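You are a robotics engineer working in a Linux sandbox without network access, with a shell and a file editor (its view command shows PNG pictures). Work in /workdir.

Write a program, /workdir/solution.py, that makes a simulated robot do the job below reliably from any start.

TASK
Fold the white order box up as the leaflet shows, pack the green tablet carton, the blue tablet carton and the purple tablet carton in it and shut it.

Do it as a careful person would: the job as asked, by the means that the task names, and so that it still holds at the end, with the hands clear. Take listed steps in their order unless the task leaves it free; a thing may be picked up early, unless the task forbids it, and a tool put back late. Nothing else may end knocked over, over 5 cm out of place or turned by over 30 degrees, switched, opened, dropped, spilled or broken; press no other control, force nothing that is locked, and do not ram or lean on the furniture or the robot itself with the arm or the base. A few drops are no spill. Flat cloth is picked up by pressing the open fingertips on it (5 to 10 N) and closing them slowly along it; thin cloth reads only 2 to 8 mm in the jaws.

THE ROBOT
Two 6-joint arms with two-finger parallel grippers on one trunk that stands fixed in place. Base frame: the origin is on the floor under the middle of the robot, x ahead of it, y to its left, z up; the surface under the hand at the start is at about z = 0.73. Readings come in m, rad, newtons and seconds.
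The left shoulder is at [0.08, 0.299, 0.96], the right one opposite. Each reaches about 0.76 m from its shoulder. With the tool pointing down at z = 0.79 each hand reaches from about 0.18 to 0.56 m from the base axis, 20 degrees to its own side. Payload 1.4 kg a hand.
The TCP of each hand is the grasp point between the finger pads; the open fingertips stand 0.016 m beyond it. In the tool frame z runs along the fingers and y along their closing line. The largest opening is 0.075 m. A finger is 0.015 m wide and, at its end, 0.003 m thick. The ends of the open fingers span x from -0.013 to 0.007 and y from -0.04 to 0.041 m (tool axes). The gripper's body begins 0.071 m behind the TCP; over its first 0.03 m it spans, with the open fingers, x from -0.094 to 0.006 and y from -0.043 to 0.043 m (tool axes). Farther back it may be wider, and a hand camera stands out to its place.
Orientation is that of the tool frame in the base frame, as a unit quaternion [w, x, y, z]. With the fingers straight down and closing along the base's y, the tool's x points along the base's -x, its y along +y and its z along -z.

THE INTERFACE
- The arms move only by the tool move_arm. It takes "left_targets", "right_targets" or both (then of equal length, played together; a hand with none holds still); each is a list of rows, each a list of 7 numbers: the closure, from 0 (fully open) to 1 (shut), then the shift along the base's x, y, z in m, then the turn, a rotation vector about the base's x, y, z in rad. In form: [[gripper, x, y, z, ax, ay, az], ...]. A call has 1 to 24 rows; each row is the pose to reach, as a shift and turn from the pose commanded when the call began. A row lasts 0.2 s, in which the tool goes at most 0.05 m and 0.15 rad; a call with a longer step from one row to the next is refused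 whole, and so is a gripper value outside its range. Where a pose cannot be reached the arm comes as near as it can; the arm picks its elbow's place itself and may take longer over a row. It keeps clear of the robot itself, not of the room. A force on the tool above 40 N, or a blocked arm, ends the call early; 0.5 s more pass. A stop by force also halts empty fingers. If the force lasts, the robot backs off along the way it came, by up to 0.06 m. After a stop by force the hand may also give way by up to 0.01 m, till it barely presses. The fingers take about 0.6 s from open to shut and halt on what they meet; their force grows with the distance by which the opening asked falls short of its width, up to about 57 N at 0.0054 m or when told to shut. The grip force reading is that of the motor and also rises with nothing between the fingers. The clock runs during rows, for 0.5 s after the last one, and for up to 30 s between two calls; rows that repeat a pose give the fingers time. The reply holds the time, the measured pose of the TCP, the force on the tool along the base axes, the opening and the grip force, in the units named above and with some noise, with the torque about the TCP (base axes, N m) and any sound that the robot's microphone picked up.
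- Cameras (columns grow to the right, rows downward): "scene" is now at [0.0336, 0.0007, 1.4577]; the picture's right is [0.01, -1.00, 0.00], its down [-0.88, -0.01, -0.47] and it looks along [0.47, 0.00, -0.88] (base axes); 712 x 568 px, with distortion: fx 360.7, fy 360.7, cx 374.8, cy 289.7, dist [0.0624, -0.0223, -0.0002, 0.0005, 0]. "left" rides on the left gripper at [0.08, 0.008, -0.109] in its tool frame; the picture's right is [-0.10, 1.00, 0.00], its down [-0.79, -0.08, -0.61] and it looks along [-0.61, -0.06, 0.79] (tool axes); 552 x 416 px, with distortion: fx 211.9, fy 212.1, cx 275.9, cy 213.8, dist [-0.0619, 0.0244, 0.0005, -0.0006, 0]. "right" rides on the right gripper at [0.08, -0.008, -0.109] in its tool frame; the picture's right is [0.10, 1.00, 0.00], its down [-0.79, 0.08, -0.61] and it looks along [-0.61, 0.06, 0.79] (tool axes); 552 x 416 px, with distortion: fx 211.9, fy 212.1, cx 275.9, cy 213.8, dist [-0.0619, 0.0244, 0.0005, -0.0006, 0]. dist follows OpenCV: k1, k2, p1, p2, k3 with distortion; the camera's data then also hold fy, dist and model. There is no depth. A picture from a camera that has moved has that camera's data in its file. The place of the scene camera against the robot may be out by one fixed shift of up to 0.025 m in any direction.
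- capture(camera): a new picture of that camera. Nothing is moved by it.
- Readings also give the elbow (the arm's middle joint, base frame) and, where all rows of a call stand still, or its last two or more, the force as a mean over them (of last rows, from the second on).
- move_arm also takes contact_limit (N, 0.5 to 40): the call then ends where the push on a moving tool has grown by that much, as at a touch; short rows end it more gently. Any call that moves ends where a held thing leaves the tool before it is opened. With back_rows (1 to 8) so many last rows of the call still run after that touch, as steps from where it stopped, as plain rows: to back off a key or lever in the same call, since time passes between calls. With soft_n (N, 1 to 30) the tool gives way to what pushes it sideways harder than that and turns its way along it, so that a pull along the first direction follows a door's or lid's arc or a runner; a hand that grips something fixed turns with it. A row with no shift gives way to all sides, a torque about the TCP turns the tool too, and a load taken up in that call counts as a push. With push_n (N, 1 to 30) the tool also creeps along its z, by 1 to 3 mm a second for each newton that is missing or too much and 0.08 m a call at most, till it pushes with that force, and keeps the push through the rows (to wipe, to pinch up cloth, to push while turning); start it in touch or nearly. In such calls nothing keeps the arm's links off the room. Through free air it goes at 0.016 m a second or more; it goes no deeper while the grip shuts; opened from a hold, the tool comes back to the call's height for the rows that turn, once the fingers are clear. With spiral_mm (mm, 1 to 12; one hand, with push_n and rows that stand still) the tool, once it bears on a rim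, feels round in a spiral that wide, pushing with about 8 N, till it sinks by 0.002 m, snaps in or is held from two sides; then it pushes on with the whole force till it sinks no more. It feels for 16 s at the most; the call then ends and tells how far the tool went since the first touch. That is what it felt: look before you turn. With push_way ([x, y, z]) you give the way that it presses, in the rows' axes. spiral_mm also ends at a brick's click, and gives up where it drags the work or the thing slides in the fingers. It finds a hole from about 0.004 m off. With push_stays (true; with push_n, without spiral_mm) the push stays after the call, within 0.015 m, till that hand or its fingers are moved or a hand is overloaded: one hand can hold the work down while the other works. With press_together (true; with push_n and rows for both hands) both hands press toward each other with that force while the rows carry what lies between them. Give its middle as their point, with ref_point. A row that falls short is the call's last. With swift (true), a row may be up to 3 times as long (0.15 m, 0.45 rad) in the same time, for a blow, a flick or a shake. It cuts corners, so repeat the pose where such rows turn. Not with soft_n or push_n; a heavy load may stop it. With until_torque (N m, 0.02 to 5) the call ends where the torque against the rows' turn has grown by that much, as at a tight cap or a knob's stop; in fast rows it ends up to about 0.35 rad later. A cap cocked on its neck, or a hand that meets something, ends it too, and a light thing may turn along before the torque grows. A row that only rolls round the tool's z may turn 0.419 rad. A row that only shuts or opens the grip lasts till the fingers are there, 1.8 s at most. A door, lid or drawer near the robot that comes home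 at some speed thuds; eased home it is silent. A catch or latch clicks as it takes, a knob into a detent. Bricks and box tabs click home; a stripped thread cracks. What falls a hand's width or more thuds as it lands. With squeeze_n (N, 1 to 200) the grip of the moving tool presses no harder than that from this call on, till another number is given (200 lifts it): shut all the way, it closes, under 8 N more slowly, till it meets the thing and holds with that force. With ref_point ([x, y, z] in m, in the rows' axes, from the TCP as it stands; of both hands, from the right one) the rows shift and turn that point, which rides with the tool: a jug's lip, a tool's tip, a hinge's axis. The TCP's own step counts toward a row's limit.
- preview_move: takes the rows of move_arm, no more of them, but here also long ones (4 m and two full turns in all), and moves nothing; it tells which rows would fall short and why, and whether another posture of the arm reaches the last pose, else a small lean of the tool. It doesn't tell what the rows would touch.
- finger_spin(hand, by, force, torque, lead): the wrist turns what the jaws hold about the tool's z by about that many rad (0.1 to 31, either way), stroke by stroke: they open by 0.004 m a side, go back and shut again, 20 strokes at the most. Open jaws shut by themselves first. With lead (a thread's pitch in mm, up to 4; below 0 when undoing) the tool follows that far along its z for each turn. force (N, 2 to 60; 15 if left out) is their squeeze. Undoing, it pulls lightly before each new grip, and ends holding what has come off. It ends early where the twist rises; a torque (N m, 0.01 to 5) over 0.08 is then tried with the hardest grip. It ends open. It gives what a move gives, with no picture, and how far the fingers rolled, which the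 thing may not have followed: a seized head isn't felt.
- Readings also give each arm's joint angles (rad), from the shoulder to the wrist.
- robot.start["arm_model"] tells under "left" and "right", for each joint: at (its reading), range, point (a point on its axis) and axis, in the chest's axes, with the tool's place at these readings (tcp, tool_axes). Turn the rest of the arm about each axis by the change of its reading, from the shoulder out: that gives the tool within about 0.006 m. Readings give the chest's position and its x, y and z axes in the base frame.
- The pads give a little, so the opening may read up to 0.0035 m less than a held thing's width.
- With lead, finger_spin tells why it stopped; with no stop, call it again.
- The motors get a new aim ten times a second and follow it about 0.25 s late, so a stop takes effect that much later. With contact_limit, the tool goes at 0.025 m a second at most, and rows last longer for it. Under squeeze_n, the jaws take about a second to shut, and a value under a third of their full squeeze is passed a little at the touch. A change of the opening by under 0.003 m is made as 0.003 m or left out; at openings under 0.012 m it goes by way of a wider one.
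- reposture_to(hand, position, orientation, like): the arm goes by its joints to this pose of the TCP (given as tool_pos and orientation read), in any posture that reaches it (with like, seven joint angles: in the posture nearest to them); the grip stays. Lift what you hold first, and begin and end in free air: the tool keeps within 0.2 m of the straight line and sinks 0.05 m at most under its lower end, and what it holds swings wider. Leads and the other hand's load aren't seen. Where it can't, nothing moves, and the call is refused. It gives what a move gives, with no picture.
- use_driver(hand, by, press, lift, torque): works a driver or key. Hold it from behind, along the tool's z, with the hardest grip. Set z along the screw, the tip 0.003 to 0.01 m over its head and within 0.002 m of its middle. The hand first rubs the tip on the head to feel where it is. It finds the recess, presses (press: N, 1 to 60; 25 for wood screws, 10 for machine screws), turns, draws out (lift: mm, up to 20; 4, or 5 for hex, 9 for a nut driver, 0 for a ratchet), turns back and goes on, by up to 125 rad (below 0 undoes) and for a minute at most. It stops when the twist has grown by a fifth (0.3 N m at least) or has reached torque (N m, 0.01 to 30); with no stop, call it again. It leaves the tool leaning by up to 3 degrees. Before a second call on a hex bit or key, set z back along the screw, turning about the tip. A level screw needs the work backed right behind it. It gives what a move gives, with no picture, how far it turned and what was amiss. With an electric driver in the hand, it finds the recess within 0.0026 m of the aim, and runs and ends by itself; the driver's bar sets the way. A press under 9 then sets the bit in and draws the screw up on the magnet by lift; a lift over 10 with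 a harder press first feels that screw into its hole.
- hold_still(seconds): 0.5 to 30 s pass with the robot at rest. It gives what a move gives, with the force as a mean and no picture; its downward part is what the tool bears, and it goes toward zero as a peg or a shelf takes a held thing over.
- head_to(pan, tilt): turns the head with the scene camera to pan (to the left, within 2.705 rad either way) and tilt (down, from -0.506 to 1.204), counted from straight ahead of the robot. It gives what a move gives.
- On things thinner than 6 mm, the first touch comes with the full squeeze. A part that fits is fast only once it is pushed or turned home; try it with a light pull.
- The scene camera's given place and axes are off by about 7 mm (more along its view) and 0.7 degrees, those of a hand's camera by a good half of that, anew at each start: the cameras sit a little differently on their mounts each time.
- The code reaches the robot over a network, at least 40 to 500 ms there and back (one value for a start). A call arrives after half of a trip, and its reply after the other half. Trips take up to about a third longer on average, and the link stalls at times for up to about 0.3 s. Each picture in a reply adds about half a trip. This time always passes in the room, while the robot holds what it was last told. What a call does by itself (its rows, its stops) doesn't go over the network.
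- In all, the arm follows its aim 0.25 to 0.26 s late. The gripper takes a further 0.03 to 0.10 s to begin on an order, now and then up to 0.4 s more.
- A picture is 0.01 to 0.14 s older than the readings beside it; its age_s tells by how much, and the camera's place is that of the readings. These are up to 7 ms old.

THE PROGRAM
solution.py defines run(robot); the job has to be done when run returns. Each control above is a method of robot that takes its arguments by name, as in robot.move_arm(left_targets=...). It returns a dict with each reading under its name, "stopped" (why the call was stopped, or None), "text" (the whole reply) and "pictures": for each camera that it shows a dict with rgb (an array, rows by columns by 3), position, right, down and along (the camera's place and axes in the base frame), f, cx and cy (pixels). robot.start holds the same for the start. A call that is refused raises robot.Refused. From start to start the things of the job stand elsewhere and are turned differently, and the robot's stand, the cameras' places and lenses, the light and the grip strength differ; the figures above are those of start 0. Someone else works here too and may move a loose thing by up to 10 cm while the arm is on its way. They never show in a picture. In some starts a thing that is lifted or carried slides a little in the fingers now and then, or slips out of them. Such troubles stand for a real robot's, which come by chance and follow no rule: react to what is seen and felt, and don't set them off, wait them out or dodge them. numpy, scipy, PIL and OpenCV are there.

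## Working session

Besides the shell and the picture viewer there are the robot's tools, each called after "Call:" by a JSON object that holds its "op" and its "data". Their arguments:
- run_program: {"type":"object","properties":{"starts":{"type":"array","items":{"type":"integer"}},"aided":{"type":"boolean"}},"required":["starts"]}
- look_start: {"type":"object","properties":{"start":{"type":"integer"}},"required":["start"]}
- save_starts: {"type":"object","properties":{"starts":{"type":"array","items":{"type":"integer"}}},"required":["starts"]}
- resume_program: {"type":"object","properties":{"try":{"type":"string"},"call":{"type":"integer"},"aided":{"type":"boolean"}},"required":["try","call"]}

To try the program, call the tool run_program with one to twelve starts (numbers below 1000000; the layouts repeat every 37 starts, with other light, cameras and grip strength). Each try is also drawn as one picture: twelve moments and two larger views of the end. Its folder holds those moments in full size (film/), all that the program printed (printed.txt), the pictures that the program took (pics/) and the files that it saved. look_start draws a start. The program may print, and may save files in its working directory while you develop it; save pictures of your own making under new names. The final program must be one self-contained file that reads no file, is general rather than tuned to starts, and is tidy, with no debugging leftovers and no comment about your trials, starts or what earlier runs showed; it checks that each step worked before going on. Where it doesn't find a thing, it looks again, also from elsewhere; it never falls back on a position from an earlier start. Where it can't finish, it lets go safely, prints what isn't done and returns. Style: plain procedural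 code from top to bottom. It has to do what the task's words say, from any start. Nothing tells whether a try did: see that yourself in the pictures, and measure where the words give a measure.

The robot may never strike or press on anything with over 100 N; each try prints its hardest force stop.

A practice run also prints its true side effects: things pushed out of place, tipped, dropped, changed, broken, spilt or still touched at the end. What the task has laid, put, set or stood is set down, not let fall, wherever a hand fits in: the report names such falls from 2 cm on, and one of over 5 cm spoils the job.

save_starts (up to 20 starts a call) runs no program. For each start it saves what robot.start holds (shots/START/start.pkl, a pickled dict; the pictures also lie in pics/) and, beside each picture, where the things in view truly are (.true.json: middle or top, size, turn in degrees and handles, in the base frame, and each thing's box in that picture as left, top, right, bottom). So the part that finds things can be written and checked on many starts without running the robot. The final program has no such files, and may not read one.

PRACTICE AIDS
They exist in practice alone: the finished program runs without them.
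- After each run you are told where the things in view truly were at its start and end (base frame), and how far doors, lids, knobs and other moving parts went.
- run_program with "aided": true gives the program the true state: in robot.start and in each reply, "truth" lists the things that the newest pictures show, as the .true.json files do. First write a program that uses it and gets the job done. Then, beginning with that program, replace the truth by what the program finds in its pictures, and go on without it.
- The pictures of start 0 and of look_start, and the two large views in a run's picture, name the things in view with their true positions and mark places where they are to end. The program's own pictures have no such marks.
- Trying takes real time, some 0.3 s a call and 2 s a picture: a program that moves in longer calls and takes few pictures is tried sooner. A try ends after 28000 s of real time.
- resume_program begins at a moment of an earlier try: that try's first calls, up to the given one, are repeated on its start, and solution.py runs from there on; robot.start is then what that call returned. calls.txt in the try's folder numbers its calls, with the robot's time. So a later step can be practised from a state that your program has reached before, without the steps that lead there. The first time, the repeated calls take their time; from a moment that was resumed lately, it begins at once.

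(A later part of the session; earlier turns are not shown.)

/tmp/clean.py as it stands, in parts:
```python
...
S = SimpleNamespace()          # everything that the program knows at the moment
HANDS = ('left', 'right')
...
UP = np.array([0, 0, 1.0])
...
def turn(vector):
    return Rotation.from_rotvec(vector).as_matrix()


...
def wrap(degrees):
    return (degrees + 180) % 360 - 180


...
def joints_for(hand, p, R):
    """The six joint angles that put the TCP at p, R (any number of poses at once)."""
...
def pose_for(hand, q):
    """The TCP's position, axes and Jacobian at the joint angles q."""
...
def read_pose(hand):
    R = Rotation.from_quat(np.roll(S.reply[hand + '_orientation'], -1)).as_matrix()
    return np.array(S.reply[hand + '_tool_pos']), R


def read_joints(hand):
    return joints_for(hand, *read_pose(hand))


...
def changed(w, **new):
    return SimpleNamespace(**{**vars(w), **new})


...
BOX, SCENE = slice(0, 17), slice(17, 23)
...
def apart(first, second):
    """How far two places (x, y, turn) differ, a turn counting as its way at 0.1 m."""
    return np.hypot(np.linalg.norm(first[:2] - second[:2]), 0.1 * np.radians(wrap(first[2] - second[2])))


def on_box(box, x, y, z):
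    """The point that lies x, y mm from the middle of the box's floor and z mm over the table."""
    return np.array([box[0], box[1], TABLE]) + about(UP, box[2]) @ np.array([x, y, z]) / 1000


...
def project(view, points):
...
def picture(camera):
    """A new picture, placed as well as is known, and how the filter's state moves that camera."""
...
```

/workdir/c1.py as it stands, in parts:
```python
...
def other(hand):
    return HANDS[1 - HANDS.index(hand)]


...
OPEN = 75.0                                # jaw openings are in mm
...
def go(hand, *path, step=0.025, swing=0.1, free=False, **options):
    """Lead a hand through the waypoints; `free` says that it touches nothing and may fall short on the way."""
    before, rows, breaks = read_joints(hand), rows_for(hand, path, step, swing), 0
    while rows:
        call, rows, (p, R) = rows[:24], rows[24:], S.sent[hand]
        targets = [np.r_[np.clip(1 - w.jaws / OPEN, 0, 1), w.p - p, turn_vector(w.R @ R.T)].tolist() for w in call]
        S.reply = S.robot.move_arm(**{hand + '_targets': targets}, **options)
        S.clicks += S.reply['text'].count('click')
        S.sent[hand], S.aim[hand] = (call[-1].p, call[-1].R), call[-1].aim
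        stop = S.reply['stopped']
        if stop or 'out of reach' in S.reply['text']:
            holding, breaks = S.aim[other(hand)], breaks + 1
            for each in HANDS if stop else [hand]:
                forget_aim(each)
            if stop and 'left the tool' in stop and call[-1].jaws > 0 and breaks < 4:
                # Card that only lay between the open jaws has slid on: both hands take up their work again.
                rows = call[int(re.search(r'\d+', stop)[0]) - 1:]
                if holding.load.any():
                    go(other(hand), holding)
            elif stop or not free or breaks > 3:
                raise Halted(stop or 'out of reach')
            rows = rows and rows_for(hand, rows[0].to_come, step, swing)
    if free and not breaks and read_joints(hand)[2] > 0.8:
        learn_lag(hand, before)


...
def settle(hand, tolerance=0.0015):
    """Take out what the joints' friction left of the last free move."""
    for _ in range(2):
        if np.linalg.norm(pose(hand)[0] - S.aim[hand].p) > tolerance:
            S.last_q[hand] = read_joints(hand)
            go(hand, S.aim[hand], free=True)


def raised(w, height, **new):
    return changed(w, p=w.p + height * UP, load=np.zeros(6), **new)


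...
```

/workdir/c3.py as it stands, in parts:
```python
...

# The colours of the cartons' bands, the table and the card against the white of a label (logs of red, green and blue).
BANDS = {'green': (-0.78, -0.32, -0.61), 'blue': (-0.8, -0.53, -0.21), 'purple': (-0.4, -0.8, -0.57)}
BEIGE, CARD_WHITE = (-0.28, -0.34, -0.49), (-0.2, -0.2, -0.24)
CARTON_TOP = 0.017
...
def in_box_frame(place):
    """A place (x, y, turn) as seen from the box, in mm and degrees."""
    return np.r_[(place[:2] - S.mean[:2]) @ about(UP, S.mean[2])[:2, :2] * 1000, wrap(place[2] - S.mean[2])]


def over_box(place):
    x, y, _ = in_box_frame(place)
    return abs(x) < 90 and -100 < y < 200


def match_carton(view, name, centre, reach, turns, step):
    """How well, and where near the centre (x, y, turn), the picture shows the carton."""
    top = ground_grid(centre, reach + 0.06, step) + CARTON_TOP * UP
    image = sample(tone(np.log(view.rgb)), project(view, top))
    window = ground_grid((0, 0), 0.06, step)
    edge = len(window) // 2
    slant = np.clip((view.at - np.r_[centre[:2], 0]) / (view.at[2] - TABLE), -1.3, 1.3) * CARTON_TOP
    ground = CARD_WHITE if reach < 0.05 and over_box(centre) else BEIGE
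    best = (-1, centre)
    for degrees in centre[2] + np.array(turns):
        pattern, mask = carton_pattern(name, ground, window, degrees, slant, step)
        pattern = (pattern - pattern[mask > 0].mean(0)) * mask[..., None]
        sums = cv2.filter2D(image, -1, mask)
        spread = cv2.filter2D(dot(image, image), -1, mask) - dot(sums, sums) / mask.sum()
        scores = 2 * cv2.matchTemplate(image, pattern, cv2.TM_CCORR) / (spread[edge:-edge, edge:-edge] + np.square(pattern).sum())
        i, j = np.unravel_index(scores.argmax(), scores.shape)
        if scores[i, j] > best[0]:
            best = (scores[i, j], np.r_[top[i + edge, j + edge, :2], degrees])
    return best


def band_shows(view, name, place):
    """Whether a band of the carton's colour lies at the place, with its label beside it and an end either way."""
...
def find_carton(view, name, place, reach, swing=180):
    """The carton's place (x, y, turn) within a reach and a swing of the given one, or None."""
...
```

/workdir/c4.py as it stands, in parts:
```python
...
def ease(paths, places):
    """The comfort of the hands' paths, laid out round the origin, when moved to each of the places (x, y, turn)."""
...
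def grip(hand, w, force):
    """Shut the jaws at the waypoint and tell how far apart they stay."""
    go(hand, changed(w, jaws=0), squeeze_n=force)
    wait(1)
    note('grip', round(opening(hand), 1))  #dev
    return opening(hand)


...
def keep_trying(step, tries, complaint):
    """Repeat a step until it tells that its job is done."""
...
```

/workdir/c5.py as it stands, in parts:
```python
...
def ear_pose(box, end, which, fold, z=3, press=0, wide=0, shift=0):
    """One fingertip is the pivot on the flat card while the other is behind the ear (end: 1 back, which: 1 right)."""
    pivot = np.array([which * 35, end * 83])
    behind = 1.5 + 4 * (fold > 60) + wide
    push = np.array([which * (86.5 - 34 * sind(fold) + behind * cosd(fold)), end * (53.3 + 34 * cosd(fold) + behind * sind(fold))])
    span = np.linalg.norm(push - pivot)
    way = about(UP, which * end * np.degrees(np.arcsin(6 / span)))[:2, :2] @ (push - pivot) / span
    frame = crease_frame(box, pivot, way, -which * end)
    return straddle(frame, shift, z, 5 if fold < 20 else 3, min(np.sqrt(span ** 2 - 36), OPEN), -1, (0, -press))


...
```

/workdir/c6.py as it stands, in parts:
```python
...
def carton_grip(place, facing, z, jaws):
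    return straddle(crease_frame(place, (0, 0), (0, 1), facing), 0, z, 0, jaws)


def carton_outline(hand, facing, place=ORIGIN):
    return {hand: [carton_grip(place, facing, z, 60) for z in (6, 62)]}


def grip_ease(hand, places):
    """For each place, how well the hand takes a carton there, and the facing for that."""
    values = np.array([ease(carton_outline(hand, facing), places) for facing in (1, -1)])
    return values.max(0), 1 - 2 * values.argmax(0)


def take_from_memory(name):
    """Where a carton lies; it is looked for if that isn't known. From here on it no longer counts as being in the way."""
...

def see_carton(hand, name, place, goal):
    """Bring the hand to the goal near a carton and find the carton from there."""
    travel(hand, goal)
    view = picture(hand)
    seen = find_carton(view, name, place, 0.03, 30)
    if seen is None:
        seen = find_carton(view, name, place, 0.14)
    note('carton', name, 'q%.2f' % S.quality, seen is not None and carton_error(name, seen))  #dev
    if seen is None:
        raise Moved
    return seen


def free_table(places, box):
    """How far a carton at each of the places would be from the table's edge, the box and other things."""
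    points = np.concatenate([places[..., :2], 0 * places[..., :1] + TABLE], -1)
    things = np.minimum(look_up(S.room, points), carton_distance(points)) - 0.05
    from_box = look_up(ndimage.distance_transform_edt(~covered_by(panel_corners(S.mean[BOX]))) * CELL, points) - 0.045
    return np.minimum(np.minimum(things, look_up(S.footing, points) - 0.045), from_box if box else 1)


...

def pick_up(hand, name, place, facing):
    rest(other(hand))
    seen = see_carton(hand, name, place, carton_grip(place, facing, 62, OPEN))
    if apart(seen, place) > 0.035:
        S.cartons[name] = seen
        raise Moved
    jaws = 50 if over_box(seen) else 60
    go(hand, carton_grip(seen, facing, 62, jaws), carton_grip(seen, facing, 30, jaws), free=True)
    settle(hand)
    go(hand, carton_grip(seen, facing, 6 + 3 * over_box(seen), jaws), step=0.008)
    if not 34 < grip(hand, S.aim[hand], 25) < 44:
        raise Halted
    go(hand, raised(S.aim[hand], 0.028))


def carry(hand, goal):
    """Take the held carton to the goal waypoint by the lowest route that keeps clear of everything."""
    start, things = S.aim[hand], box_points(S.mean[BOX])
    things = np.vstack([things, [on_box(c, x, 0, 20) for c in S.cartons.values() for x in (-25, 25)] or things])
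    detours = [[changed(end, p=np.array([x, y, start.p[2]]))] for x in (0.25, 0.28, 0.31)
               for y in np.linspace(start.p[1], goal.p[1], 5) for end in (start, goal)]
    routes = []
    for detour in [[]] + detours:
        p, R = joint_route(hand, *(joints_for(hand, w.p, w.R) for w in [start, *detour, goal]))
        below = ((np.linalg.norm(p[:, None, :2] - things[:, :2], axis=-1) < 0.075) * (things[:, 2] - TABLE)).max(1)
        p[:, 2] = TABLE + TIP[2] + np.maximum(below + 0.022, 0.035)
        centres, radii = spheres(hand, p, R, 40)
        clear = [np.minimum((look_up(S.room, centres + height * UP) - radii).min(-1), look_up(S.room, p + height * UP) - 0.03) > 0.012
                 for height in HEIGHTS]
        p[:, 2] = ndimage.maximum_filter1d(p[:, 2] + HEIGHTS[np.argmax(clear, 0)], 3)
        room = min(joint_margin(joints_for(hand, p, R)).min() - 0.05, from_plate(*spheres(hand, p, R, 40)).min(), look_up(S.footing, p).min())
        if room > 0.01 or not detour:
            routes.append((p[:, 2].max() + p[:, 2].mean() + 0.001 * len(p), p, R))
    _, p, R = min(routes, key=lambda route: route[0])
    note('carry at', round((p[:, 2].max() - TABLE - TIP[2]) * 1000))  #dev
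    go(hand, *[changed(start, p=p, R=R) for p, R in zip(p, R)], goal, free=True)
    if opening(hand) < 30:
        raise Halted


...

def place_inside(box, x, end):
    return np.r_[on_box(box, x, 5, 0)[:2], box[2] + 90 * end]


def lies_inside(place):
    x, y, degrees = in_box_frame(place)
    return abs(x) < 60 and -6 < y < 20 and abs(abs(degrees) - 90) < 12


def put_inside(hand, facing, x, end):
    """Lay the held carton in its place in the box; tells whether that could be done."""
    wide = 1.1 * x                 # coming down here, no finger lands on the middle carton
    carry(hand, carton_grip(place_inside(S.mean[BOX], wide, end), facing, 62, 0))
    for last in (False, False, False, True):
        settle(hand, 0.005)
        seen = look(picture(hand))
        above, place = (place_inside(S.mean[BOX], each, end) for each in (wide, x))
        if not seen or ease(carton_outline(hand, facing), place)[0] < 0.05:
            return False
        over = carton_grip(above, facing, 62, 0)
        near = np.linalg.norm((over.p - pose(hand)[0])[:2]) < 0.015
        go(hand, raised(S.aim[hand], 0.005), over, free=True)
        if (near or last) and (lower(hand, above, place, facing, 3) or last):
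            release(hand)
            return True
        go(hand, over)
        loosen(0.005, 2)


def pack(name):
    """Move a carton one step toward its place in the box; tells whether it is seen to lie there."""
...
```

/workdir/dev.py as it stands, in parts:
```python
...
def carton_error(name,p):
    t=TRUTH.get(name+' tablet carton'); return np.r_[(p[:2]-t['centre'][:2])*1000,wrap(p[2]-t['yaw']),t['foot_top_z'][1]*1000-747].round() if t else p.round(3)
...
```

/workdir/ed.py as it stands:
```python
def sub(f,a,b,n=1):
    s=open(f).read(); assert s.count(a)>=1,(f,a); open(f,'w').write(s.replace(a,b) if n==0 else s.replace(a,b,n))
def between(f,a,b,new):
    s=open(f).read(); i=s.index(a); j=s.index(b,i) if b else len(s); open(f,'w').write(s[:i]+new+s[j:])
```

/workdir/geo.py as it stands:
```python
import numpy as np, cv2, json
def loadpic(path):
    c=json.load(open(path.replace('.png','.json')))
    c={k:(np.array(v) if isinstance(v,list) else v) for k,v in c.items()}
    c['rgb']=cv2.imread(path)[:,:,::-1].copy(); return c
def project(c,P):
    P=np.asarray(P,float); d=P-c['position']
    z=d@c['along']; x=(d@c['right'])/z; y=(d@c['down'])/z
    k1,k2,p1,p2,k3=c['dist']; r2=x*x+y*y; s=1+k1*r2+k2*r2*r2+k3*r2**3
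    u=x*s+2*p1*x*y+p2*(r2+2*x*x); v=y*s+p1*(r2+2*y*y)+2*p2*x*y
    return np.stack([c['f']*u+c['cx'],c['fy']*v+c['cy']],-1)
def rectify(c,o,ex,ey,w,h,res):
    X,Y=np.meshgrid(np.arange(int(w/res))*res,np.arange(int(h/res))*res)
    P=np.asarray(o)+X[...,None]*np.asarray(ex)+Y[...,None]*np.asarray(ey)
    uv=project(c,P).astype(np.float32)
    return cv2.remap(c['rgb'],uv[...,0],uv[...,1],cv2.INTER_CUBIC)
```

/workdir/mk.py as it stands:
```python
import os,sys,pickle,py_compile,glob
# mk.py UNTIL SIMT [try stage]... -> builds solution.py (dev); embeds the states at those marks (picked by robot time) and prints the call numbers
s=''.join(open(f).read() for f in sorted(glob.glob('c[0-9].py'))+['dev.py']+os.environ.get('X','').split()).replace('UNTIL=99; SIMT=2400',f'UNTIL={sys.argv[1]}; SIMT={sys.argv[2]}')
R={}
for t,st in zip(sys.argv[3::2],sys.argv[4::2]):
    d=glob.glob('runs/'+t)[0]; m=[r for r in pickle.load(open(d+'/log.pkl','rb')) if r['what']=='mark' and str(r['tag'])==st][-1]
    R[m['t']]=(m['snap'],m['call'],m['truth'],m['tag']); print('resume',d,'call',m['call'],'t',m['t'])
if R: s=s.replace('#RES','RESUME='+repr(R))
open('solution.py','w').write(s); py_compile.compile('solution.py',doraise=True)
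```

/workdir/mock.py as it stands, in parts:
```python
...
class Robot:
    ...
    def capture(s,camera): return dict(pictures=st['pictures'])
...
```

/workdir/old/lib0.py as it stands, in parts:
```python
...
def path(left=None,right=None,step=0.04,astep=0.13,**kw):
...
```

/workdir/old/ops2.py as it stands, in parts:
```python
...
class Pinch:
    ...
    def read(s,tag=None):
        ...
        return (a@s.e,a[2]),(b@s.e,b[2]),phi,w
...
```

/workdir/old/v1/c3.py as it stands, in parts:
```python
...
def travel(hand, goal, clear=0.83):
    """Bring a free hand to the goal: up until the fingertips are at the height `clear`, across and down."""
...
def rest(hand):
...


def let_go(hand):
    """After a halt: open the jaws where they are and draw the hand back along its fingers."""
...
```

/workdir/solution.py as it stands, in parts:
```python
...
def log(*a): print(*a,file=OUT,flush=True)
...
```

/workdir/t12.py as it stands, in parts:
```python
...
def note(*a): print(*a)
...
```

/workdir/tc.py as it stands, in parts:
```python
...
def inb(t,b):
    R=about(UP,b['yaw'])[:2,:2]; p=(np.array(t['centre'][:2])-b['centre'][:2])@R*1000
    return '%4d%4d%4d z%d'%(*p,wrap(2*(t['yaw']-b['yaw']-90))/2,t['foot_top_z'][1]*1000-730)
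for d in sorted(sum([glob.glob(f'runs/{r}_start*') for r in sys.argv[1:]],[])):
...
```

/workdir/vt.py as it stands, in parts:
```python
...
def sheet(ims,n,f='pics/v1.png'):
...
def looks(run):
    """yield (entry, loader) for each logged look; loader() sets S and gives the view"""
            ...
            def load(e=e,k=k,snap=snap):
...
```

```bash
cd /workdir && cat > ts4.py <<'E'
from vt import *
import zlib
out=[]
for d in sorted(sum([glob.glob(f'runs/{r}_*') for r in sys.argv[1:]],[])):
    L=[e for e in pickle.load(open(d+'/log.pkl','rb'))]
    F=[];Z=[]
    for a,b,c in zip(L,L[1:],L[2:]):
        if a['what']=='move_arm' and b['what']=='hold_still' and c['what']=='capture':
            h=[x[:-8] for x in a['args'] if 'targets' in x][0]; F.append(np.linalg.norm(a[h+'_contact_force']))
    lags=np.array([[pickle.loads(zlib.decompress(e['snap']))['lag'][h] for h in HANDS] for e in L if e['what']=='mark'])*1000
    print(d[5:],np.percentile(F,[50,90,100]).round(1),'sag',lags[...,0].min((0,1)).round(),lags[...,0].max((0,1)).round(),'fr',lags[...,1].min((0,1)).round(),lags[...,1].max((0,1)).round())
E
python3 ts4.py 078 | sed 's/\. / /g; s/  */ /g'
```

```text
078_start111 [1.1 3.2 4.1] sag [-17 -8 -17 -6 -19 -13.] [10 8 12 23 8 15.] fr [ 0 3 0 10 2 9.] [13 30 19 24 24 26.]
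078_start112 [1.4 2.6 3.6] sag [ -6 -25 -25 -22 -12 -24.] [ 2 6 25 25 25 4.] fr [2 7 8 7 8 9.] [ 8 26 35 35 24 20.]
078_start115 [1.3 3.1 4.8] sag [ -8 -25 -25 -24 -18 -2.] [ 7 8 19 25 25 13.] fr [0 3 0 7 1 6.] [ 7 28 17 22 23 17.]
078_start116 [1.4 3.1 5 ] sag [ -5 -17 -25 -8 -23 -4.] [11 7 6 25 21 23.] fr [1 0 8 8 2 7.] [ 7 35 24 25 27 17.]
078_start117 [1.6 3.5 4.5] sag [ -6 -17 -17 -14 -9 -8.] [ 6 9 3 19 25 10.] fr [ 0 12 7 8 0 9.] [ 5 27 19 29 22 20.]
078_start118 [1.5 3.2 4.3] sag [ -3 -13 -25 -9 -12 -6.] [ 2 10 1 25 12 2.] fr [ 2 14 6 6 5 9.] [ 8 30 15 27 22 18.]
078_start120 [1.3 3.4 5 ] sag [ -3 -19 -25 -13 -4 -6.] [ 5 6 8 21 25 12.] fr [0 4 7 8 2 9.] [ 6 26 16 22 20 15.]
078_start121 [1.2 2.7 4.2] sag [ -5 -12 -16 -17 -15 -13.] [ 3 6 2 25 25 18.] fr [ 1 14 9 13 5 9.] [ 7 25 19 24 22 20.]
078_start123 [ 1.4 3.3 22.1] sag [ -5 -23 -25 -19 -10 -4.] [ 3 8 9 25 25 8.] fr [ 0 10 6 11 1 8.] [ 7 30 21 24 18 15.]
078_start124 [1.3 3 4.5] sag [ -6 -25 -25 -25 -17 -7.] [18 19 25 25 25 23.] fr [0 0 0 7 2 9.] [ 5 23 28 35 26 23.]
078_start126 [1.1 3.2 4.4] sag [ 0 -11 -25 -1 -6 -1.] [14 17 -3 25 25 25.] fr [ 0 15 9 9 5 9.] [ 5 28 28 33 18 11.]
078_start128 [1.1 2.2 4.1] sag [ -7 -7 -25 -16 -25 -13.] [ 8 22 1 25 12 7.] fr [ 0 13 6 11 0 7.] [ 6 32 18 30 20 20.]
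```

```bash
cd /workdir && cat > ts5.py <<'E'
from vt import *
def series(d):
    L=[e for e in pickle.load(open(d+'/log.pkl','rb')) if 't' in e and e['what'] in('move_arm','hold_still','capture','head_to')]
    sent={};out=[]
    for i,e in enumerate(L):
        if e['what']!='move_arm': continue
        S.reply=e; h=[x[:-8] for x in e['args'] if 'targets' in x][0]
        if h in sent and not e['stopped'] and 'out of reach' not in e['text']:
            T=np.array(e['args'][h+'_targets']); p=sent[h][0]+T[:,1:4]; R=turn(T[:,4:])@sent[h][1]
            qs=np.vstack([joints_for(h,*sent[h]),joints_for(h,p,R)]); sent[h]=(p[-1],R[-1])
            pic=i+2<len(L) and L[i+1]['what']=='hold_still' and L[i+2]['what']=='capture'
            out.append(dict(h=h,call=e['call'],qs=qs,q=read_joints(h),pic=pic,F=np.linalg.norm(e[h+'_contact_force']),z=e[h+'_tool_pos'][2]))
        elif e['stopped']: sent={k:read_pose(k) for k in HANDS}
        else: sent[h]=read_pose(h)
    return out
if __name__=='__main__':
  for d in sorted(sum([glob.glob(f'runs/{r}') for r in sys.argv[1:]],[])):
    O=series(d)
    for h in HANDS:
        s=''
        for j in range(6):
            X=np.array([(np.sign(o['qs'][-1,j]-o['qs'][-2,j]),(o['qs'][-1,j]-o['q'][j])*1000) for o in O if o['h']==h and o['pic'] and len(o['qs'])>3 and (np.diff(o['qs'][-4:,j])*np.sign(o['qs'][-1,j]-o['qs'][-2,j])>0).all() and abs(o['qs'][-1,j]-o['qs'][-4,j])>.06]).reshape(-1,2)
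            s+=' | '+' '.join('%d±%d'%(np.median(X[X[:,0]==k,1]),np.std(X[X[:,0]==k,1])) if (X[:,0]==k).sum()>2 else '-' for k in(-1,1))
        print(d[14:],h[0],s)
E
python3 ts5.py '078_start11[1256]' 078_start124
```

```text
111 l  | - - | - - | - - | - - | - - | - -
111 r  | - - | - - | - - | - - | - - | - -
112 l  | - - | - - | - - | - - | - - | - -
112 r  | - - | - - | - - | - - | - - | - -
115 l  | - - | - - | - - | - - | - - | - -
115 r  | - - | - - | - - | - - | - - | - -
116 l  | - - | - - | - - | - - | - - | - -
116 r  | - - | - - | - - | - - | - - | - -
124 l  | - - | - - | - - | - - | - - | - -
124 r  | - - | - - | - - | - - | - - | - -
```

```bash
cd /workdir && python3 - <<'E'
s=open('ts5.py').read()
a=s.index("            X=np.array"); b=s.index("            s+=")
s=s[:a]+"""            X=np.array([(np.sign(D.sum()),(o['qs'][-1,j]-o['q'][j])*1000) for o in O if o['h']==h and o['pic'] and len(o['qs'])>4 for D in [np.diff(o['qs'][-5:,j])] if (D*np.sign(D.sum())>-1e-3).all() and abs(D.sum())>.04]).reshape(-1,2)
"""+s[b:]
open('ts5.py','w').write(s)
E
python3 ts5.py '078_start11[1256]' 078_start124
```

```text
111 l  | - - | - - | - - | - - | - - | - -
111 r  | - - | - - | - - | - - | - - | - -
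112 l  | - - | - - | - - | - - | - - | - -
112 r  | - - | - - | - - | - - | - - | - -
115 l  | - - | - - | - - | - - | - - | - -
115 r  | - - | - - | - - | - - | - - | - -
116 l  | - - | - - | - - | - - | - - | - -
116 r  | - - | - - | - - | - - | - - | - -
124 l  | - - | - - | - - | - - | - - | - -
124 r  | - - | - - | - - | - - | - - | - -
```

```bash
cd /workdir && python3 - <<'E'
from vt import *
L=pickle.load(open('runs/078_start111/log.pkl','rb'))
print([ (e['what'],'t' in e) for e in L[:14]])
E
sed -i "s/if 't' in e and e\['what'\] in/if e['what'] in/" ts5.py; python3 ts5.py '078_start11[1256]' 078_start124
```

```text
[('move_arm', True), ('move_arm', True), ('head_to', True), ('hold_still', True), ('capture', False), ('look', False), ('carton', False), ('carton', False), ('carton', False), ('move_arm', True), ('move_arm', True), ('hold_still', True), ('capture', False), ('look', False)]
111 l  | 0±4 4±6 | -36±14 14±12 | 0±16 9±21 | -24±14 9±12 | - 12±4 | -15±12 27±6
111 r  | -2±4 -2±4 | -17±10 13±5 | 0±10 6±6 | -23±9 12±9 | -16±2 - | -14±9 14±7
112 l  | - 5±2 | -19±3 19±5 | -10±3 9±1 | - 7±3 | - 21±4 | - 14±4
112 r  | -6±4 -2±5 | -16±23 17±21 | -19±34 1±26 | -19±21 16±33 | 5±4 32±13 | -23±14 5±9
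115 l  | 2±3 - | -34±15 10±17 | 1±26 12±16 | -28±16 2±25 | - - | -17±10 19±9
115 r  | 0±4 0±5 | -18±9 15±4 | -11±6 - | -27±11 11±11 | - - | -10±9 9±7
116 l  | 1±6 4±3 | -8±16 12±17 | -37±35 12±10 | -15±18 31±36 | - - | -11±7 20±11
116 r  | -6±2 0±5 | -17±7 15±5 | -11±14 -3±11 | -24±8 7±12 | -25±4 - | -12±7 10±6
124 l  | 1±5 - | -38±12 5±11 | 6±11 2±11 | -32±26 1±7 | - - | - 23±9
124 r  | -2±4 0±4 | -13±14 18±17 | -20±33 2±38 | -20±24 20±31 | -20±3 - | -13±10 18±5
```

```bash
cd /workdir && cat > ts6.py <<'E'
from ts5 import *
d='runs/078_start112'
L=pickle.load(open(d+'/log.pkl','rb')); by={e['call']:e for e in L if e['what'] in('move_arm','hold_still')}
k=0
for o in series(d):
    if o['pic'] and o['h']=='right':
        S.reply=by[o['call']+1]; q2=read_joints(o['h']); D=o['qs'][-1]-o['qs'][max(-5,-len(o['qs']))]
        print(o['call'],len(o['qs']),'move',(D*1000).round().astype(int),'lag',((o['qs'][-1]-o['q'])*1000).round().astype(int),'later',((q2-o['q'])*1000).round().astype(int),'el %.1f'%o['q'][2],'mm',((pose_for('right',o['qs'][-1])[0]-pose_for('right',q2)[0])*1000).round().astype(int)); k+=1
        if k>27: break
E
python3 ts6.py | sed 's/  */ /g; s/\[ /[/g'
```

```text
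13 11 move [190 75 -21 -97 -7 139] lag [-8 27 -27 2 -27 18] later [1 -1 2 -4 2 3] el 1.6 mm [3 4 -3]
17 11 move [-191 -70 16 95 8 -136] lag [0 8 -3 18 21 2] later [0 -1 1 0 0 -2] el 1.8 mm [-4 2 0]
20 16 move [253 183 192 -362 -3 199] lag [-9 26 -6 -25 0 9] later [-1 2 -2 -28 0 1] el 2.3 mm [-1 -2 -5]
33 2 move [0 0 0 0 0 0] lag [4 -17 2 -14 17 10] later [0 -3 2 -2 0 0] el 2.5 mm [5 -2 4]
37 7 move [35 160 195 -347 -3 127] lag [-9 27 -8 -22 -31 5] later [-1 1 -1 -28 -1 -1] el 1.7 mm [-2 -1 -8]
43 6 move [0 -189 -63 246 0 0] lag [-14 -12 -20 29 -7 4] later [0 -2 3 -4 1 0] el 1.7 mm [4 -3 9]
46 13 move [-16 59 43 -58 20 -385] lag [-6 31 -15 -2 21 -10] later [0 2 -1 -17 -1 -10] el 1.6 mm [0 -6 -7]
58 3 move [-54 -89 11 48 -177 -57] lag [-6 -26 -2 18 -25 -24] later [-1 0 1 3 -20 -5] el 1.6 mm [2 -1 10]
71 3 move [-85 -103 60 26 -178 -89] lag [-5 -26 10 19 -25 -26] later [0 -1 0 5 -17 -6] el 1.6 mm [-2 -2 8]
86 3 move [-123 -120 89 5 -178 -127] lag [-3 -28 6 34 -9 -41] later [-2 0 5 4 -20 -14] el 1.6 mm [-1 -5 11]
89 2 move [29 50 -35 -18 2 45] lag [3 14 -23 15 13 -1] later [1 4 -2 1 1 7] el 1.6 mm [3 0 1]
98 7 move [0 -115 -47 121 0 0] lag [-9 -49 27 -10 30 -24] later [0 0 0 0 0 0] el 1.2 mm [6 -8 15]
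101 8 move [230 -108 385 -237 -5 237] lag [-1 -3 14 -6 19 -6] later [0 0 0 0 0 0] el 1.8 mm [1 -5 -1]
112 3 move [63 -110 72 21 173 68] lag [7 -40 26 11 52 4] later [0 -1 2 1 16 8] el 1.8 mm [0 -7 9]
125 3 move [82 -126 90 -9 167 88] lag [4 -45 34 6 50 8] later [0 -1 5 0 15 12] el 1.7 mm [-1 -7 10]
139 3 move [125 -152 137 -64 172 131] lag [1 -42 26 -12 54 11] later [0 -3 7 -8 17 12] el 1.7 mm [4 -4 10]
142 9 move [-22 237 -260 38 -44 48] lag [-9 -13 43 -34 8 -3] later [0 4 -5 -6 0 0] el 1.1 mm [0 -7 -4]
157 20 move [7 -15 -9 -23 -35 348] lag [4 -41 26 -16 9 19] later [0 3 -5 4 -1 19] el 1.0 mm [1 1 11]
160 9 move [13 -116 401 -263 42 -94] lag [7 -4 29 -35 34 -27] later [0 3 0 -19 1 -2] el 1.7 mm [-1 -7 -3]
168 7 move [0 -134 -70 208 0 0] lag [-15 -52 18 -5 14 -21] later [0 0 0 0 0 0] el 2.2 mm [6 -3 10]
171 10 move [62 278 -279 -44 -6 7] lag [-5 -24 67 -72 -8 -17] later [-1 -1 4 -22 -2 -3] el 1.4 mm [-2 -5 -5]
189 20 move [7 -8 42 -33 -15 -338] lag [-1 -71 75 -60 -7 -55] later [0 1 -1 0 -1 -22] el 1.4 mm [1 1 14]
194 3 move [0 45 123 -159 0 0] lag [-16 41 -50 38 3 -13] later [0 -1 2 -21 -1 1] el 1.5 mm [0 -9 -7]
210 20 move [-7 -8 18 -33 14 338] lag [-16 -7 -55 57 15 5] later [-2 0 -1 -2 -2 14] el 1.4 mm [8 -7 15]
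213 9 move [77 -110 418 -204 8 -6] lag [-7 15 -27 18 16 -36] later [0 3 -2 -21 1 0] el 2.2 mm [0 -6 1]
223 7 move [0 -101 -57 162 0 0] lag [-10 -12 -43 56 16 -24] later [0 0 -1 1 0 0] el 1.8 mm [6 -5 13]
226 8 move [-49 258 -290 67 47 -118] lag [-9 29 -33 20 32 -34] later [0 1 1 -13 -1 -1] el 1.3 mm [1 -10 -3]
241 20 move [-5 -7 -21 16 37 -350] lag [-9 17 -46 43 35 -44] later [0 2 -5 5 1 -16] el 1.3 mm [4 -9 4]
```

```bash
cd /workdir && cat > t14.py <<'E'
from vt import *
ims=[]
for e,load in looks('078_start123'):
    if e['what']=='carton' and e['call'] in(626,630,645,659,670,677) and (e['view']['camera']!='scene' or e['a'][2]==0.6):
        v=load(); t=e['truth']['blue tablet carton']; tb=e['truth']['box']
        print(e['call'],e['view']['camera'],'true',np.round(t['centre'],3),t['yaw'],t.get('tilt'),t['foot_top_z'],'box',np.round(tb['centre'][:2],3),tb['yaw'],S.mean[:3].round(3))
        for lift in (0.003,0.012,0.02,0.028,0.036):
            t0=time.time(); w=changed(v,at=v.at-lift*UP); place=np.r_[t['centre'][:2],0]+[.01,.01,0]
            for reach, swing, degrees, step in ((0.04, 180, 10, 0.003), (0.005, 7, 2, 0.001)):
                score, place = match_carton(w, 'blue', place, reach, range(-swing, swing + 1, degrees), step)
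            print('   ',lift,round(score,2),np.r_[(place[:2]-t['centre'][:2])*1000,wrap(place[2]-t['yaw'])].round(),band_shows(w,'blue',place),round(time.time()-t0,1))
        im=np.uint8(np.clip(v.rgb-6,0,255)); u,w_=project(v,np.array([t['centre']]))[0].astype(int); r=90 if e['view']['camera']!='scene' else 45
        ims.append(cv2.resize(np.pad(im,((r,r),(r,r),(0,0)))[w_:w_+2*r,u:u+2*r],(330,330),interpolation=cv2.INTER_CUBIC))
sheet(ims,3)
E
rm -f pics/v1.png; python3 t14.py
```

```text
626 scene true [0.384 0.034 0.758] -21.0 0 [0.75, 0.767] box [0.396 0.028] 36.0 [   0.392    0.033 -322.725]
    0.003 0.78 [4. 3. 0.] True 0.2
    0.012 0.78 [   8.   23. -180.] True 0.2
    0.02 0.79 [-5.  2.  0.] True 0.2
    0.028 0.79 [-9.  1.  0.] True 0.2
    0.036 0.78 [-12.   0.   0.] True 0.2
630 right true [0.384 0.034 0.758] -21.0 0 [0.75, 0.767] box [0.396 0.028] 36.0 [   0.392    0.033 -322.725]
    0.003 0.71 [-10.   4.   0.] True 0.2
    0.012 0.73 [-5.  4.  0.] True 0.2
    0.02 0.72 [0. 3. 0.] True 0.2
    0.028 0.67 [6. 3. 0.] True 0.2
    0.036 0.62 [11.  3.  0.] True 0.2
645 right true [ 0.376 -0.01   0.758] -25.0 0 [0.75, 0.767] box [0.386 0.003] 33.0 [   0.392    0.033 -322.725]
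    0.003 0.64 [  15.   27. -178.] True 0.2
    0.012 0.64 [  10.   27. -178.] True 0.2
    0.02 0.68 [-4.  5.  0.] True 0.2
    0.028 0.63 [-8.  4.  2.] True 0.2
    0.036 0.55 [-11.   3.   2.] True 0.2
659 right true [0.367 0.003 0.758] -24.0 0 [0.75, 0.767] box [0.377 0.016] 34.0 [   0.392    0.033 -322.725]
    0.003 0.6 [4. 1. 3.] True 0.2
    0.012 0.64 [4. 2. 1.] True 0.2
    0.02 0.65 [1. 4. 1.] True 0.2
    0.028 0.6 [-2.  6.  1.] True 0.2
    0.036 0.56 [  -1.   29. -179.] True 0.2
670 scene true [ 0.444 -0.027  0.758] -17.0 0 [0.75, 0.767] box [ 0.442 -0.021] 41.0 [   0.392    0.033 -322.725]
    0.003 0.77 [6. 3. 0.] True 0.2
    0.012 0.78 [1. 3. 0.] True 0.2
    0.02 0.78 [-4.  3.  0.] True 0.2
    0.028 0.78 [-9.  3.  0.] True 0.2
    0.036 0.78 [-13.   3.   0.] True 0.2
677 scene true [0.436 0.015 0.753] -54.0 90 [0.733, 0.773] box [ 0.433 -0.013] 38.0 [   0.392    0.033 -322.725]
    0.003 0.5 [  15.    8. -179.] True 0.2
    0.012 0.5 [  10.    8. -179.] True 0.2
    0.02 0.51 [  5.   8. 179.] True 0.2
    0.028 0.51 [   1.    7. -179.] True 0.2
    0.036 0.51 [  -4.    7. -179.] True 0.2
```

View /workdir/pics/v1.png

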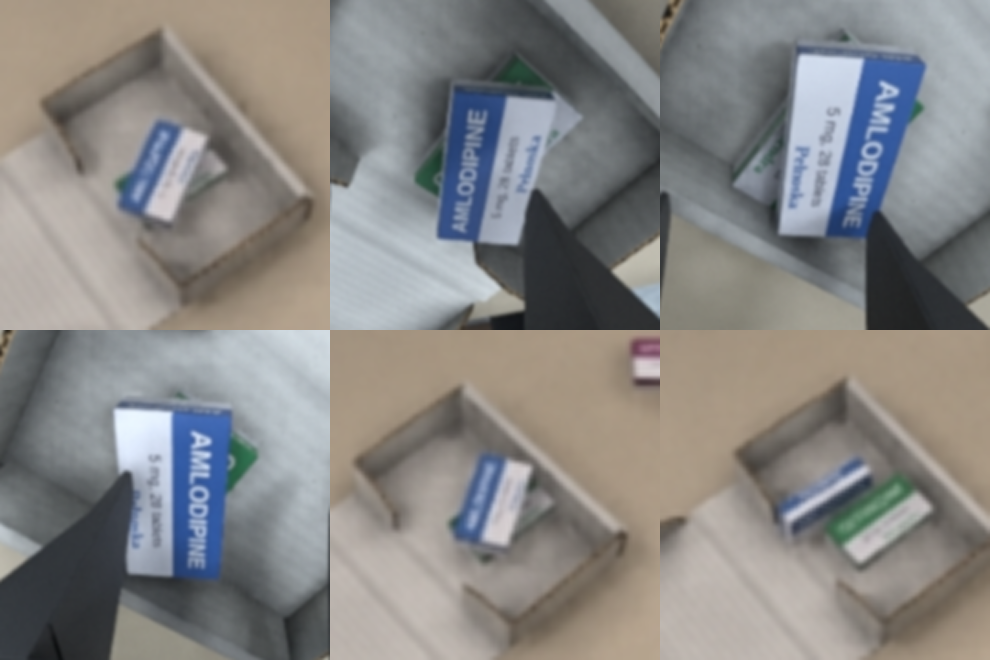

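```bash
cd /workdir && cat > t15.py <<'E'
from vt import *
import vt
items=[]
for run in [os.path.basename(d) for d in sorted(glob.glob('runs/078_*'))+sorted(glob.glob('runs/074_*'))[:6]]:
    for e,load in looks(run):
        if e['what']=='carton' and e['view']['camera']!='scene' and e['a'][2]==0.03:
            S.mean[BOX]=e['box']; t=e['truth'][e['a'][0]+' tablet carton']
            if over_box(np.r_[t['centre'][:2],0]) and t['foot_top_z'][0]>.7315 and not t['tilt']>60: items.append((run,e,load(),t))
print(len(items))
for g in (-.2,-.35,-.5,-.65):
  for lift in (0,.01):
    vt.CARD_WHITE=(g,g,g-.03); R=[]
    for run,e,v,t in items:
        S.mean[BOX]=e['box']; w=changed(v,at=v.at-lift*UP); true=np.r_[t['centre'][:2],t['yaw']]
        flip=np.r_[on_box(true,0,20,0)[:2],true[2]+180]
        a,b=(match_carton(w,e['a'][0],p,.014,range(-4,5,4),.002) for p in(true,flip))
        R.append((a[0],a[0]-b[0],t['foot_top_z'][0]>.74))
    R=np.array(R); u=R[:,2]>0
    print(g,lift,'q',np.percentile(R[~u,0],[0,10,50]).round(2),'margin',np.percentile(R[~u,1],[0,10,50]).round(2),'raised',R[u,0].round(2),R[u,1].round(2))
E
python3 t15.py; python3 tc.py 078 | head -14
```

```text
078_start111 g seen   1  -1 true   1   1  -1 z20 | b seen -47   3 true -50   6   0 z20 | p seen  51   1 true  48   1   0 z20 | END g   0   1   0 z20 b -51   5   0 z20 p  48   1   0 z20
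078_start112 g seen   3   4 true   2   3   1 z20 | b seen  51   0 true  50   0   0 z20 | p seen -50   0 true -49   3  -1 z20 | END g   0   3   2 z20 b  50   0   1 z20 p -49   3  -1 z20
078_start115 g seen   1   6 true   1   6  -1 z20 | b seen  53  -3 true  52  -1   0 z20 | p seen -53  -2 true -51   0  -1 z20 | END g   1   6   0 z20 b  55  -2   0 z20 p -51   0  -1 z20
078_start116 g seen   4   4 true   4   1   0 z20 | b seen  52   4 true  50   2   0 z20 | p seen -47   5 true -48   5  -2 z20 | END g   1   1   0 z20 b  51   3   0 z20 p -48   5  -2 z20
078_start117 g seen   6   8 true   5   8   0 z20 | b seen  51   9 true  47   6   0 z20 | p seen -54   2 true -52   5   0 z20 | END g  -2   9   0 z20 b  47   7   1 z20 p -52   5   0 z20
078_start118 g seen  -2   1 true  -1   2   0 z20 | b seen  52   1 true  51   3   0 z20 | p seen -51   3 true -52   7  -1 z20 | END g  -1   3  -1 z20 b  51   4   0 z20 p -52   7  -1 z20
078_start120 g seen  -1  -1 true   0   4   4 z20 | b seen -49   4 true -51  11  -1 z20 | p seen  50   3 true  47  -2  -2 z20 | END g  -1   2   3 z20 b -52  11  -1 z20 p  47  -2  -2 z20
078_start121 g seen   0   7 true   0   8   0 z20 | b seen  49   2 true  46   2   0 z20 | p seen -48   0 true -50   0   0 z20 | END g   3   8   1 z20 b  46   1  -1 z20 p -50   0   0 z20
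078_start123 g seen  -4   3 true  -7   5   0 z20 | b seen  19  16 true  -6  11  33 z37 | b seen   4  28 true  -6  11  33 z37 | b seen -45 -54 true -14  -4  33 z37 | b seen -31 -17 true -15  -5  32 z37 | b seen -30  -9 true -15  -5  32 z37 | b seen -13   0 true -15  -5  32 z37 | b seen -14  -3 true -15  -5  32 z37
078_start124 g seen   0   2 true   2   4   0 z20 | b seen  52   4 true  51   4   0 z20 | p seen -52   5 true -51   4  -1 z20 | END g   0   4  -1 z20 b  51   4   0 z20 p -51   4  -1 z20
078_start128 g seen  -5   3 true  -1   2   0 z20 | b seen  59   5 true  53   8   0 z20 | p seen -52   7 true -47   9   0 z20 | END g   0   3   0 z20 b  55   7   0 z20 p -47   9   0 z20Traceback (most recent call last):
  File "/workdir/t15.py", line 7, in <module>
    S.mean[BOX]=e['box']; t=e['truth'][e['a'][0]+' tablet carton']
    ^^^^^^
AttributeError: 'types.SimpleNamespace' object has no attribute 'mean'
```

```bash
cd /workdir && sed -i 's/^items=\[\]/items=[]; S.mean=np.zeros(47)/' t15.py && python3 t15.py
```

```text
63
-0.2 0 q [0.5  0.58 0.71] margin [-0.05  0.04  0.1 ] raised [0.7  0.59 0.57 0.6 ] [ 0.15 -0.05 -0.03  0.09]
-0.2 0.01 q [0.46 0.54 0.68] margin [-0.09  0.03  0.1 ] raised [0.73 0.66 0.63 0.63] [ 0.11 -0.    0.03  0.05]
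-0.35 0 q [0.57 0.64 0.74] margin [0.03 0.07 0.13] raised [0.71 0.6  0.59 0.62] [ 0.18 -0.04 -0.01  0.12]
-0.35 0.01 q [0.53 0.6  0.72] margin [-0.03  0.06  0.13] raised [0.75 0.68 0.66 0.65] [0.16 0.03 0.06 0.08]
-0.5 0 q [0.64 0.69 0.75] margin [0.03 0.08 0.19] raised [0.71 0.61 0.6  0.63] [ 0.22 -0.02  0.    0.15]
-0.5 0.01 q [0.58 0.64 0.72] margin [0.02 0.06 0.16] raised [0.76 0.7  0.67 0.67] [0.21 0.05 0.09 0.12]
-0.65 0 q [0.65 0.7  0.75] margin [-0.    0.06  0.22] raised [0.7  0.61 0.6  0.63] [0.25 0.   0.03 0.17]
-0.65 0.01 q [0.56 0.65 0.71] margin [-0.02  0.05  0.2 ] raised [0.75 0.71 0.68 0.69] [0.25 0.08 0.11 0.16]
```

```bash
cd /workdir && python3 - <<'E'
from ed import *
sub('c1.py',"    if free and not breaks and read_joints(hand)[2] > 0.8:\n","    if free and not breaks and read_joints(hand)[2] > 0.8 and np.linalg.norm(S.reply[hand + '_contact_force']) < 6.5:\n")
sub('c5.py',"pivot = np.array([which * 35, end * 83])","pivot = np.array([which * 30, end * 86])")
sub('c3.py',"BEIGE, CARD_WHITE = (-0.28, -0.34, -0.49), (-0.2, -0.2, -0.24)","BEIGE, SHADED_CARD = (-0.28, -0.34, -0.49), (-0.5, -0.5, -0.53)")
sub('c3.py',"ground = CARD_WHITE if","ground = SHADED_CARD if")
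sub('c3.py',"the table and the card against","the table and the box's inside against")
between('c6.py','def see_carton(','def free_table(','''def place_inside(box, x, end):
    return np.r_[on_box(box, x, 5, 0)[:2], box[2] + 90 * end]


def lies_on_another(place):
    """Whether a carton reaches over a packed one, as it may after slipping from the jaws."""
    x, y, _ = np.transpose([in_box_frame(on_box(place, along, across, 0)) for along in (-30, 0, 30) for across in (-14, 14)])
    return any(((abs(x - taken) < 20) & (abs(y - 5) < 36)).any() for taken in S.packed)


def lies_inside(place):
    x, y, degrees = in_box_frame(place)
    return (abs(x) < 12 or 35 < abs(x) < 60) and -7 < y < 20 and abs(abs(degrees) - 90) < 12 and not lies_on_another(place)


def see_carton(hand, name, place, goal, swing=30):
    """Bring the hand to the goal near a carton and find the carton from there."""
    travel(hand, goal)
    view = picture(hand)
    view.at = view.at - CARTON_TOP * UP * lies_on_another(place)
    seen = find_carton(view, name, place, 0.03, swing)
    if seen is None:
        seen = find_carton(view, name, place, 0.14)
    note('carton', name, 'q%.2f' % S.quality, seen is not None and carton_error(name, seen))  #dev
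    if seen is None:
        raise Moved
    return seen


''')
between('c6.py','def pick_up(','def carry(','''def pick_up(hand, name, place, facing):
    rest(other(hand))
    high, swing, jaws = (75, 180, 50) if over_box(place) else (62, 30, 60)
    seen = see_carton(hand, name, place, carton_grip(place, facing, high, OPEN), swing)
    if apart(seen, place) > 0.035:
        S.cartons[name] = seen
        raise Moved
    z = 6 + 3 * over_box(seen) + 13 * lies_on_another(seen)
    go(hand, carton_grip(seen, facing, high, jaws), carton_grip(seen, facing, z + 24, jaws), free=True)
    settle(hand)
    go(hand, carton_grip(seen, facing, z, jaws), step=0.008)
    if not 34 < grip(hand, S.aim[hand], 25) < 44:
        raise Halted
    go(hand, raised(S.aim[hand], 0.028))


''')
s=open('c6.py').read()
a=s.rindex('def place_inside('); b=s.index('def put_inside(')
open('c6.py','w').write(s[:a]+s[b:])
E
cat ed.py; sed -n 20,62p c6.py; cat > xc.py <<'E'
def stages():
    def drops():
        keep_trying(lambda: pack('green'), 10, 'green')
        keep_trying(lambda: pack('blue'), 10, 'blue')
        for x, y, d in DROPS:
            slot = min(S.packed - {0}, key=abs); S.packed.discard(slot)
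            def step():
                place = S.cartons.pop('blue', None)
                place = take_from_memory('blue') if place is None else place
                hand = max(HANDS, key=lambda h: grip_ease(h, place)[0]); facing = grip_ease(hand, place)[1][0]
                pick_up(hand, 'blue', place, facing)
                goal = np.r_[on_box(S.mean[BOX], x * np.sign(slot), y, 0)[:2], place[2] + d]
                if ease(carton_outline(hand, facing), goal)[0] < .1: goal[2] -= 2 * d
                go(hand, raised(S.aim[hand], .03)); go(hand, carton_grip(goal, facing, 66, 0), free=True)
                go(hand, *[changed(S.aim[hand], jaws=OPEN)] * 3, squeeze_n=200); let_go(hand); rest(hand); S.robot.capture(camera='scene')
                t = TRUTH['blue tablet carton']; log('DROP', x, y, d, in_box_frame(np.r_[t['centre'][:2], t['yaw']]).round(), t['tilt'], t['foot_top_z'])
                return True
            keep_trying(step, 4, 'drop')
            keep_trying(lambda: pack('blue'), 10, 'blue')
            t = TRUTH['blue tablet carton']; log('PACKED', round(S.reply['t']), in_box_frame(np.r_[t['centre'][:2], t['yaw']]).round(), t['tilt'], t['foot_top_z'])
    return [None] * 7 + [drops]
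DROPS = [(0, 0, 35), (30, 0, 60), (70, 0, 80), (45, -45, 10), (50, 45, 40), (24, 0, 0), (76, 0, 0)]
E
X=xc.py python3 mk.py 8 1500 078_start112 6 078_start117 6 078_start124 6
```

```text
def sub(f,a,b,n=1):
    s=open(f).read(); assert s.count(a)>=1,(f,a); open(f,'w').write(s.replace(a,b) if n==0 else s.replace(a,b,n))
def between(f,a,b,new):
    s=open(f).read(); i=s.index(a); j=s.index(b,i) if b else len(s); open(f,'w').write(s[:i]+new+s[j:])

def take_from_memory(name):
    """Where a carton lies; it is looked for if that isn't known. From here on it no longer counts as being in the way."""
    if name in S.cartons:
        return S.cartons.pop(name)
    for view in side_views():
        inside_box = [(place_inside(S.mean[BOX], x, 1), 0.03) for x in PLACES_INSIDE if 'front' in S.done]
        for centre, reach in [(np.array([0.4, 0, 0]), 0.6), (view.at * [1, 1, 0], 0.25)] + inside_box:
            place = find_carton(view, name, centre, reach)
            if place is not None:
                if look_up(S.footing, place[None]) < 0:
                    S.cartons[name] = place
                    survey(view, S.map)
                return S.cartons.pop(name, place)
    raise Stuck(f"the {name} carton can't be seen")


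def place_inside(box, x, end):
    return np.r_[on_box(box, x, 5, 0)[:2], box[2] + 90 * end]


def lies_on_another(place):
    """Whether a carton reaches over a packed one, as it may after slipping from the jaws."""
    x, y, _ = np.transpose([in_box_frame(on_box(place, along, across, 0)) for along in (-30, 0, 30) for across in (-14, 14)])
    return any(((abs(x - taken) < 20) & (abs(y - 5) < 36)).any() for taken in S.packed)


def lies_inside(place):
    x, y, degrees = in_box_frame(place)
    return (abs(x) < 12 or 35 < abs(x) < 60) and -7 < y < 20 and abs(abs(degrees) - 90) < 12 and not lies_on_another(place)


def see_carton(hand, name, place, goal, swing=30):
    """Bring the hand to the goal near a carton and find the carton from there."""
    travel(hand, goal)
    view = picture(hand)
    view.at = view.at - CARTON_TOP * UP * lies_on_another(place)
    seen = find_carton(view, name, place, 0.03, swing)
    if seen is None:
        seen = find_carton(view, name, place, 0.14)
    note('carton', name, 'q%.2f' % S.quality, seen is not None and carton_error(name, seen))  #dev
    if seen is None:
        raise Moved
resume runs/078_start112 call 495 t 849.0
resume runs/078_start117 call 505 t 884.7
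resume runs/078_start124 call 573 t 953.5
```

Call:
{"op": "resume_program", "data": {"try": "078_start112", "call": 495, "aided": true}}

```text
start 112: the program ran to its end; ended at 1527 s after 336 calls; force stops 1, the hardest at 40 N; side effects: blue tablet carton was let fall 3 cm into its place; picture: runs/079_start112/film.png
truly, at the start (base frame, m): white order box middle [0.291, 0.069, 0.731], turned -67.0 degrees; green tablet carton middle [0.32, 0.284, 0.738], turned 88.0 degrees; white order box inside top [0.292, 0.069, 0.733], turned -67.0 degrees; blue tablet carton middle [0.512, 0.281, 0.738], turned -146.0 degrees; purple tablet carton middle [0.287, -0.189, 0.738], turned 126.0 degrees; white order box right front ear middle [0.259, -0.06, 0.731], turned to -0.0 degrees (shut 90.0, open 0.0); white order box right side middle [0.332, -0.03, 0.731], turned to 0.0 degrees (shut 90.0, open 0.0); white order box left back ear middle [0.32, 0.197, 0.731], turned to 0.0 degrees (shut 90.0, open 0.0); white order box front wall middle [0.219, 0.039, 0.731], turned to -0.0 degrees (shut 90.0, open 0.0); white order box wall top middle [0.197, 0.03, 0.731], turned to -0.0 degrees (shut 90.0, open 0.0); white order box inner wall middle [0.176, 0.021, 0.731], turned to -0.0 degrees (shut 90.0, open 0.0); white order box left lid wing middle [0.394, 0.216, 0.731], turned to 0.0 degrees (shut 90.0, open 0.0); white order box left side middle [0.25, 0.168, 0.731], turned to 0.0 degrees (shut 90.0, open 0.0); white order box right back ear middle [0.402, -0.001, 0.731], turned to 0.0 degrees (shut 90.0, open 0.0); white order box back wall middle [0.362, 0.098, 0.731], turned to -0.0 degrees (shut 90.0, open 0.0); white order box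 lid middle [0.429, 0.126, 0.731], turned to -0.0 degrees (shut 90.0, open 0.0)
truly, at the end (base frame, m): white order box middle [0.369, 0.012, 0.731], turned 165.0 degrees; green tablet carton middle [0.37, 0.007, 0.741], turned 76.0 degrees; white order box inside top [0.369, 0.011, 0.733], turned 165.0 degrees; blue tablet carton middle [0.31, 0.03, 0.764], turned 158.0 degrees; purple tablet carton middle [0.268, -0.346, 0.738], turned -92.0 degrees; white order box right side middle [0.285, 0.034, 0.752], turned to 88.5 degrees (shut 90.0, open 0.0); white order box right front ear middle [0.323, 0.079, 0.753], turned to 89.5 degrees (shut 90.0, open 0.0); white order box wall top middle [0.383, 0.064, 0.773], turned to 81.2 degrees (shut 90.0, open 0.0); white order box inner wall middle [0.382, 0.06, 0.753], turned to 97.6 degrees (shut 90.0, open 0.0); white order box right back ear middle [0.293, -0.025, 0.752], turned to 84.1 degrees (shut 90.0, open 0.0); white order box front wall middle [0.383, 0.067, 0.752], turned to 89.3 degrees (shut 90.0, open 0.0); white order box back wall middle [0.349, -0.063, 0.732], turned to 0.1 degrees (shut 90.0, open 0.0); white order box left back ear middle [0.417, -0.056, 0.752], turned to 88.3 degrees (shut 90.0, open 0.0); white order box left side middle [0.453, -0.01, 0.752], turned to 88.5 degrees (shut 90.0, open 0.0); white order box right lid wing middle [0.253, -0.114, 0.746], turned to 96.9 degrees (shut 90.0, open 0.0); white order box lid middle [0.331, -0.132, 0.732], turned to 0.0 degrees (shut 90.0, open 0.0)
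truly, parts that move: white order box right front ear turns from 90 (shut) to 0 (open) degrees: -0 at the start, -22.7 to 168.1 on the way, 89.5 at the end; white order box right side turns from 90 (shut) to 0 (open) degrees: 0 at the start, 0 to 144 on the way, 88.5 at the end; white order box left back ear turns from 90 (shut) to 0 (open) degrees: 0 at the start, -27.9 to 172 on the way, 88.3 at the end; white order box front wall turns from 90 (shut) to 0 (open) degrees: -0 at the start, -0.2 to 89.9 on the way, 89.3 at the end; white order box wall top turns from 90 (shut) to 0 (open) degrees: -0 at the start, -0 to 98.2 on the way, 81.2 at the end; white order box inner wall turns from 90 (shut) to 0 (open) degrees: -0 at the start, -0.8 to 110 on the way, 97.6 at the end; white order box left lid wing turns from 90 (shut) to 0 (open) degrees: 0 at the start, 0 to 169.6 on the way, 97.4 at the end; white order box left side turns from 90 (shut) to 0 (open) degrees: 0 at the start, 0 to 146.3 on the way, 88.5 at the end
```

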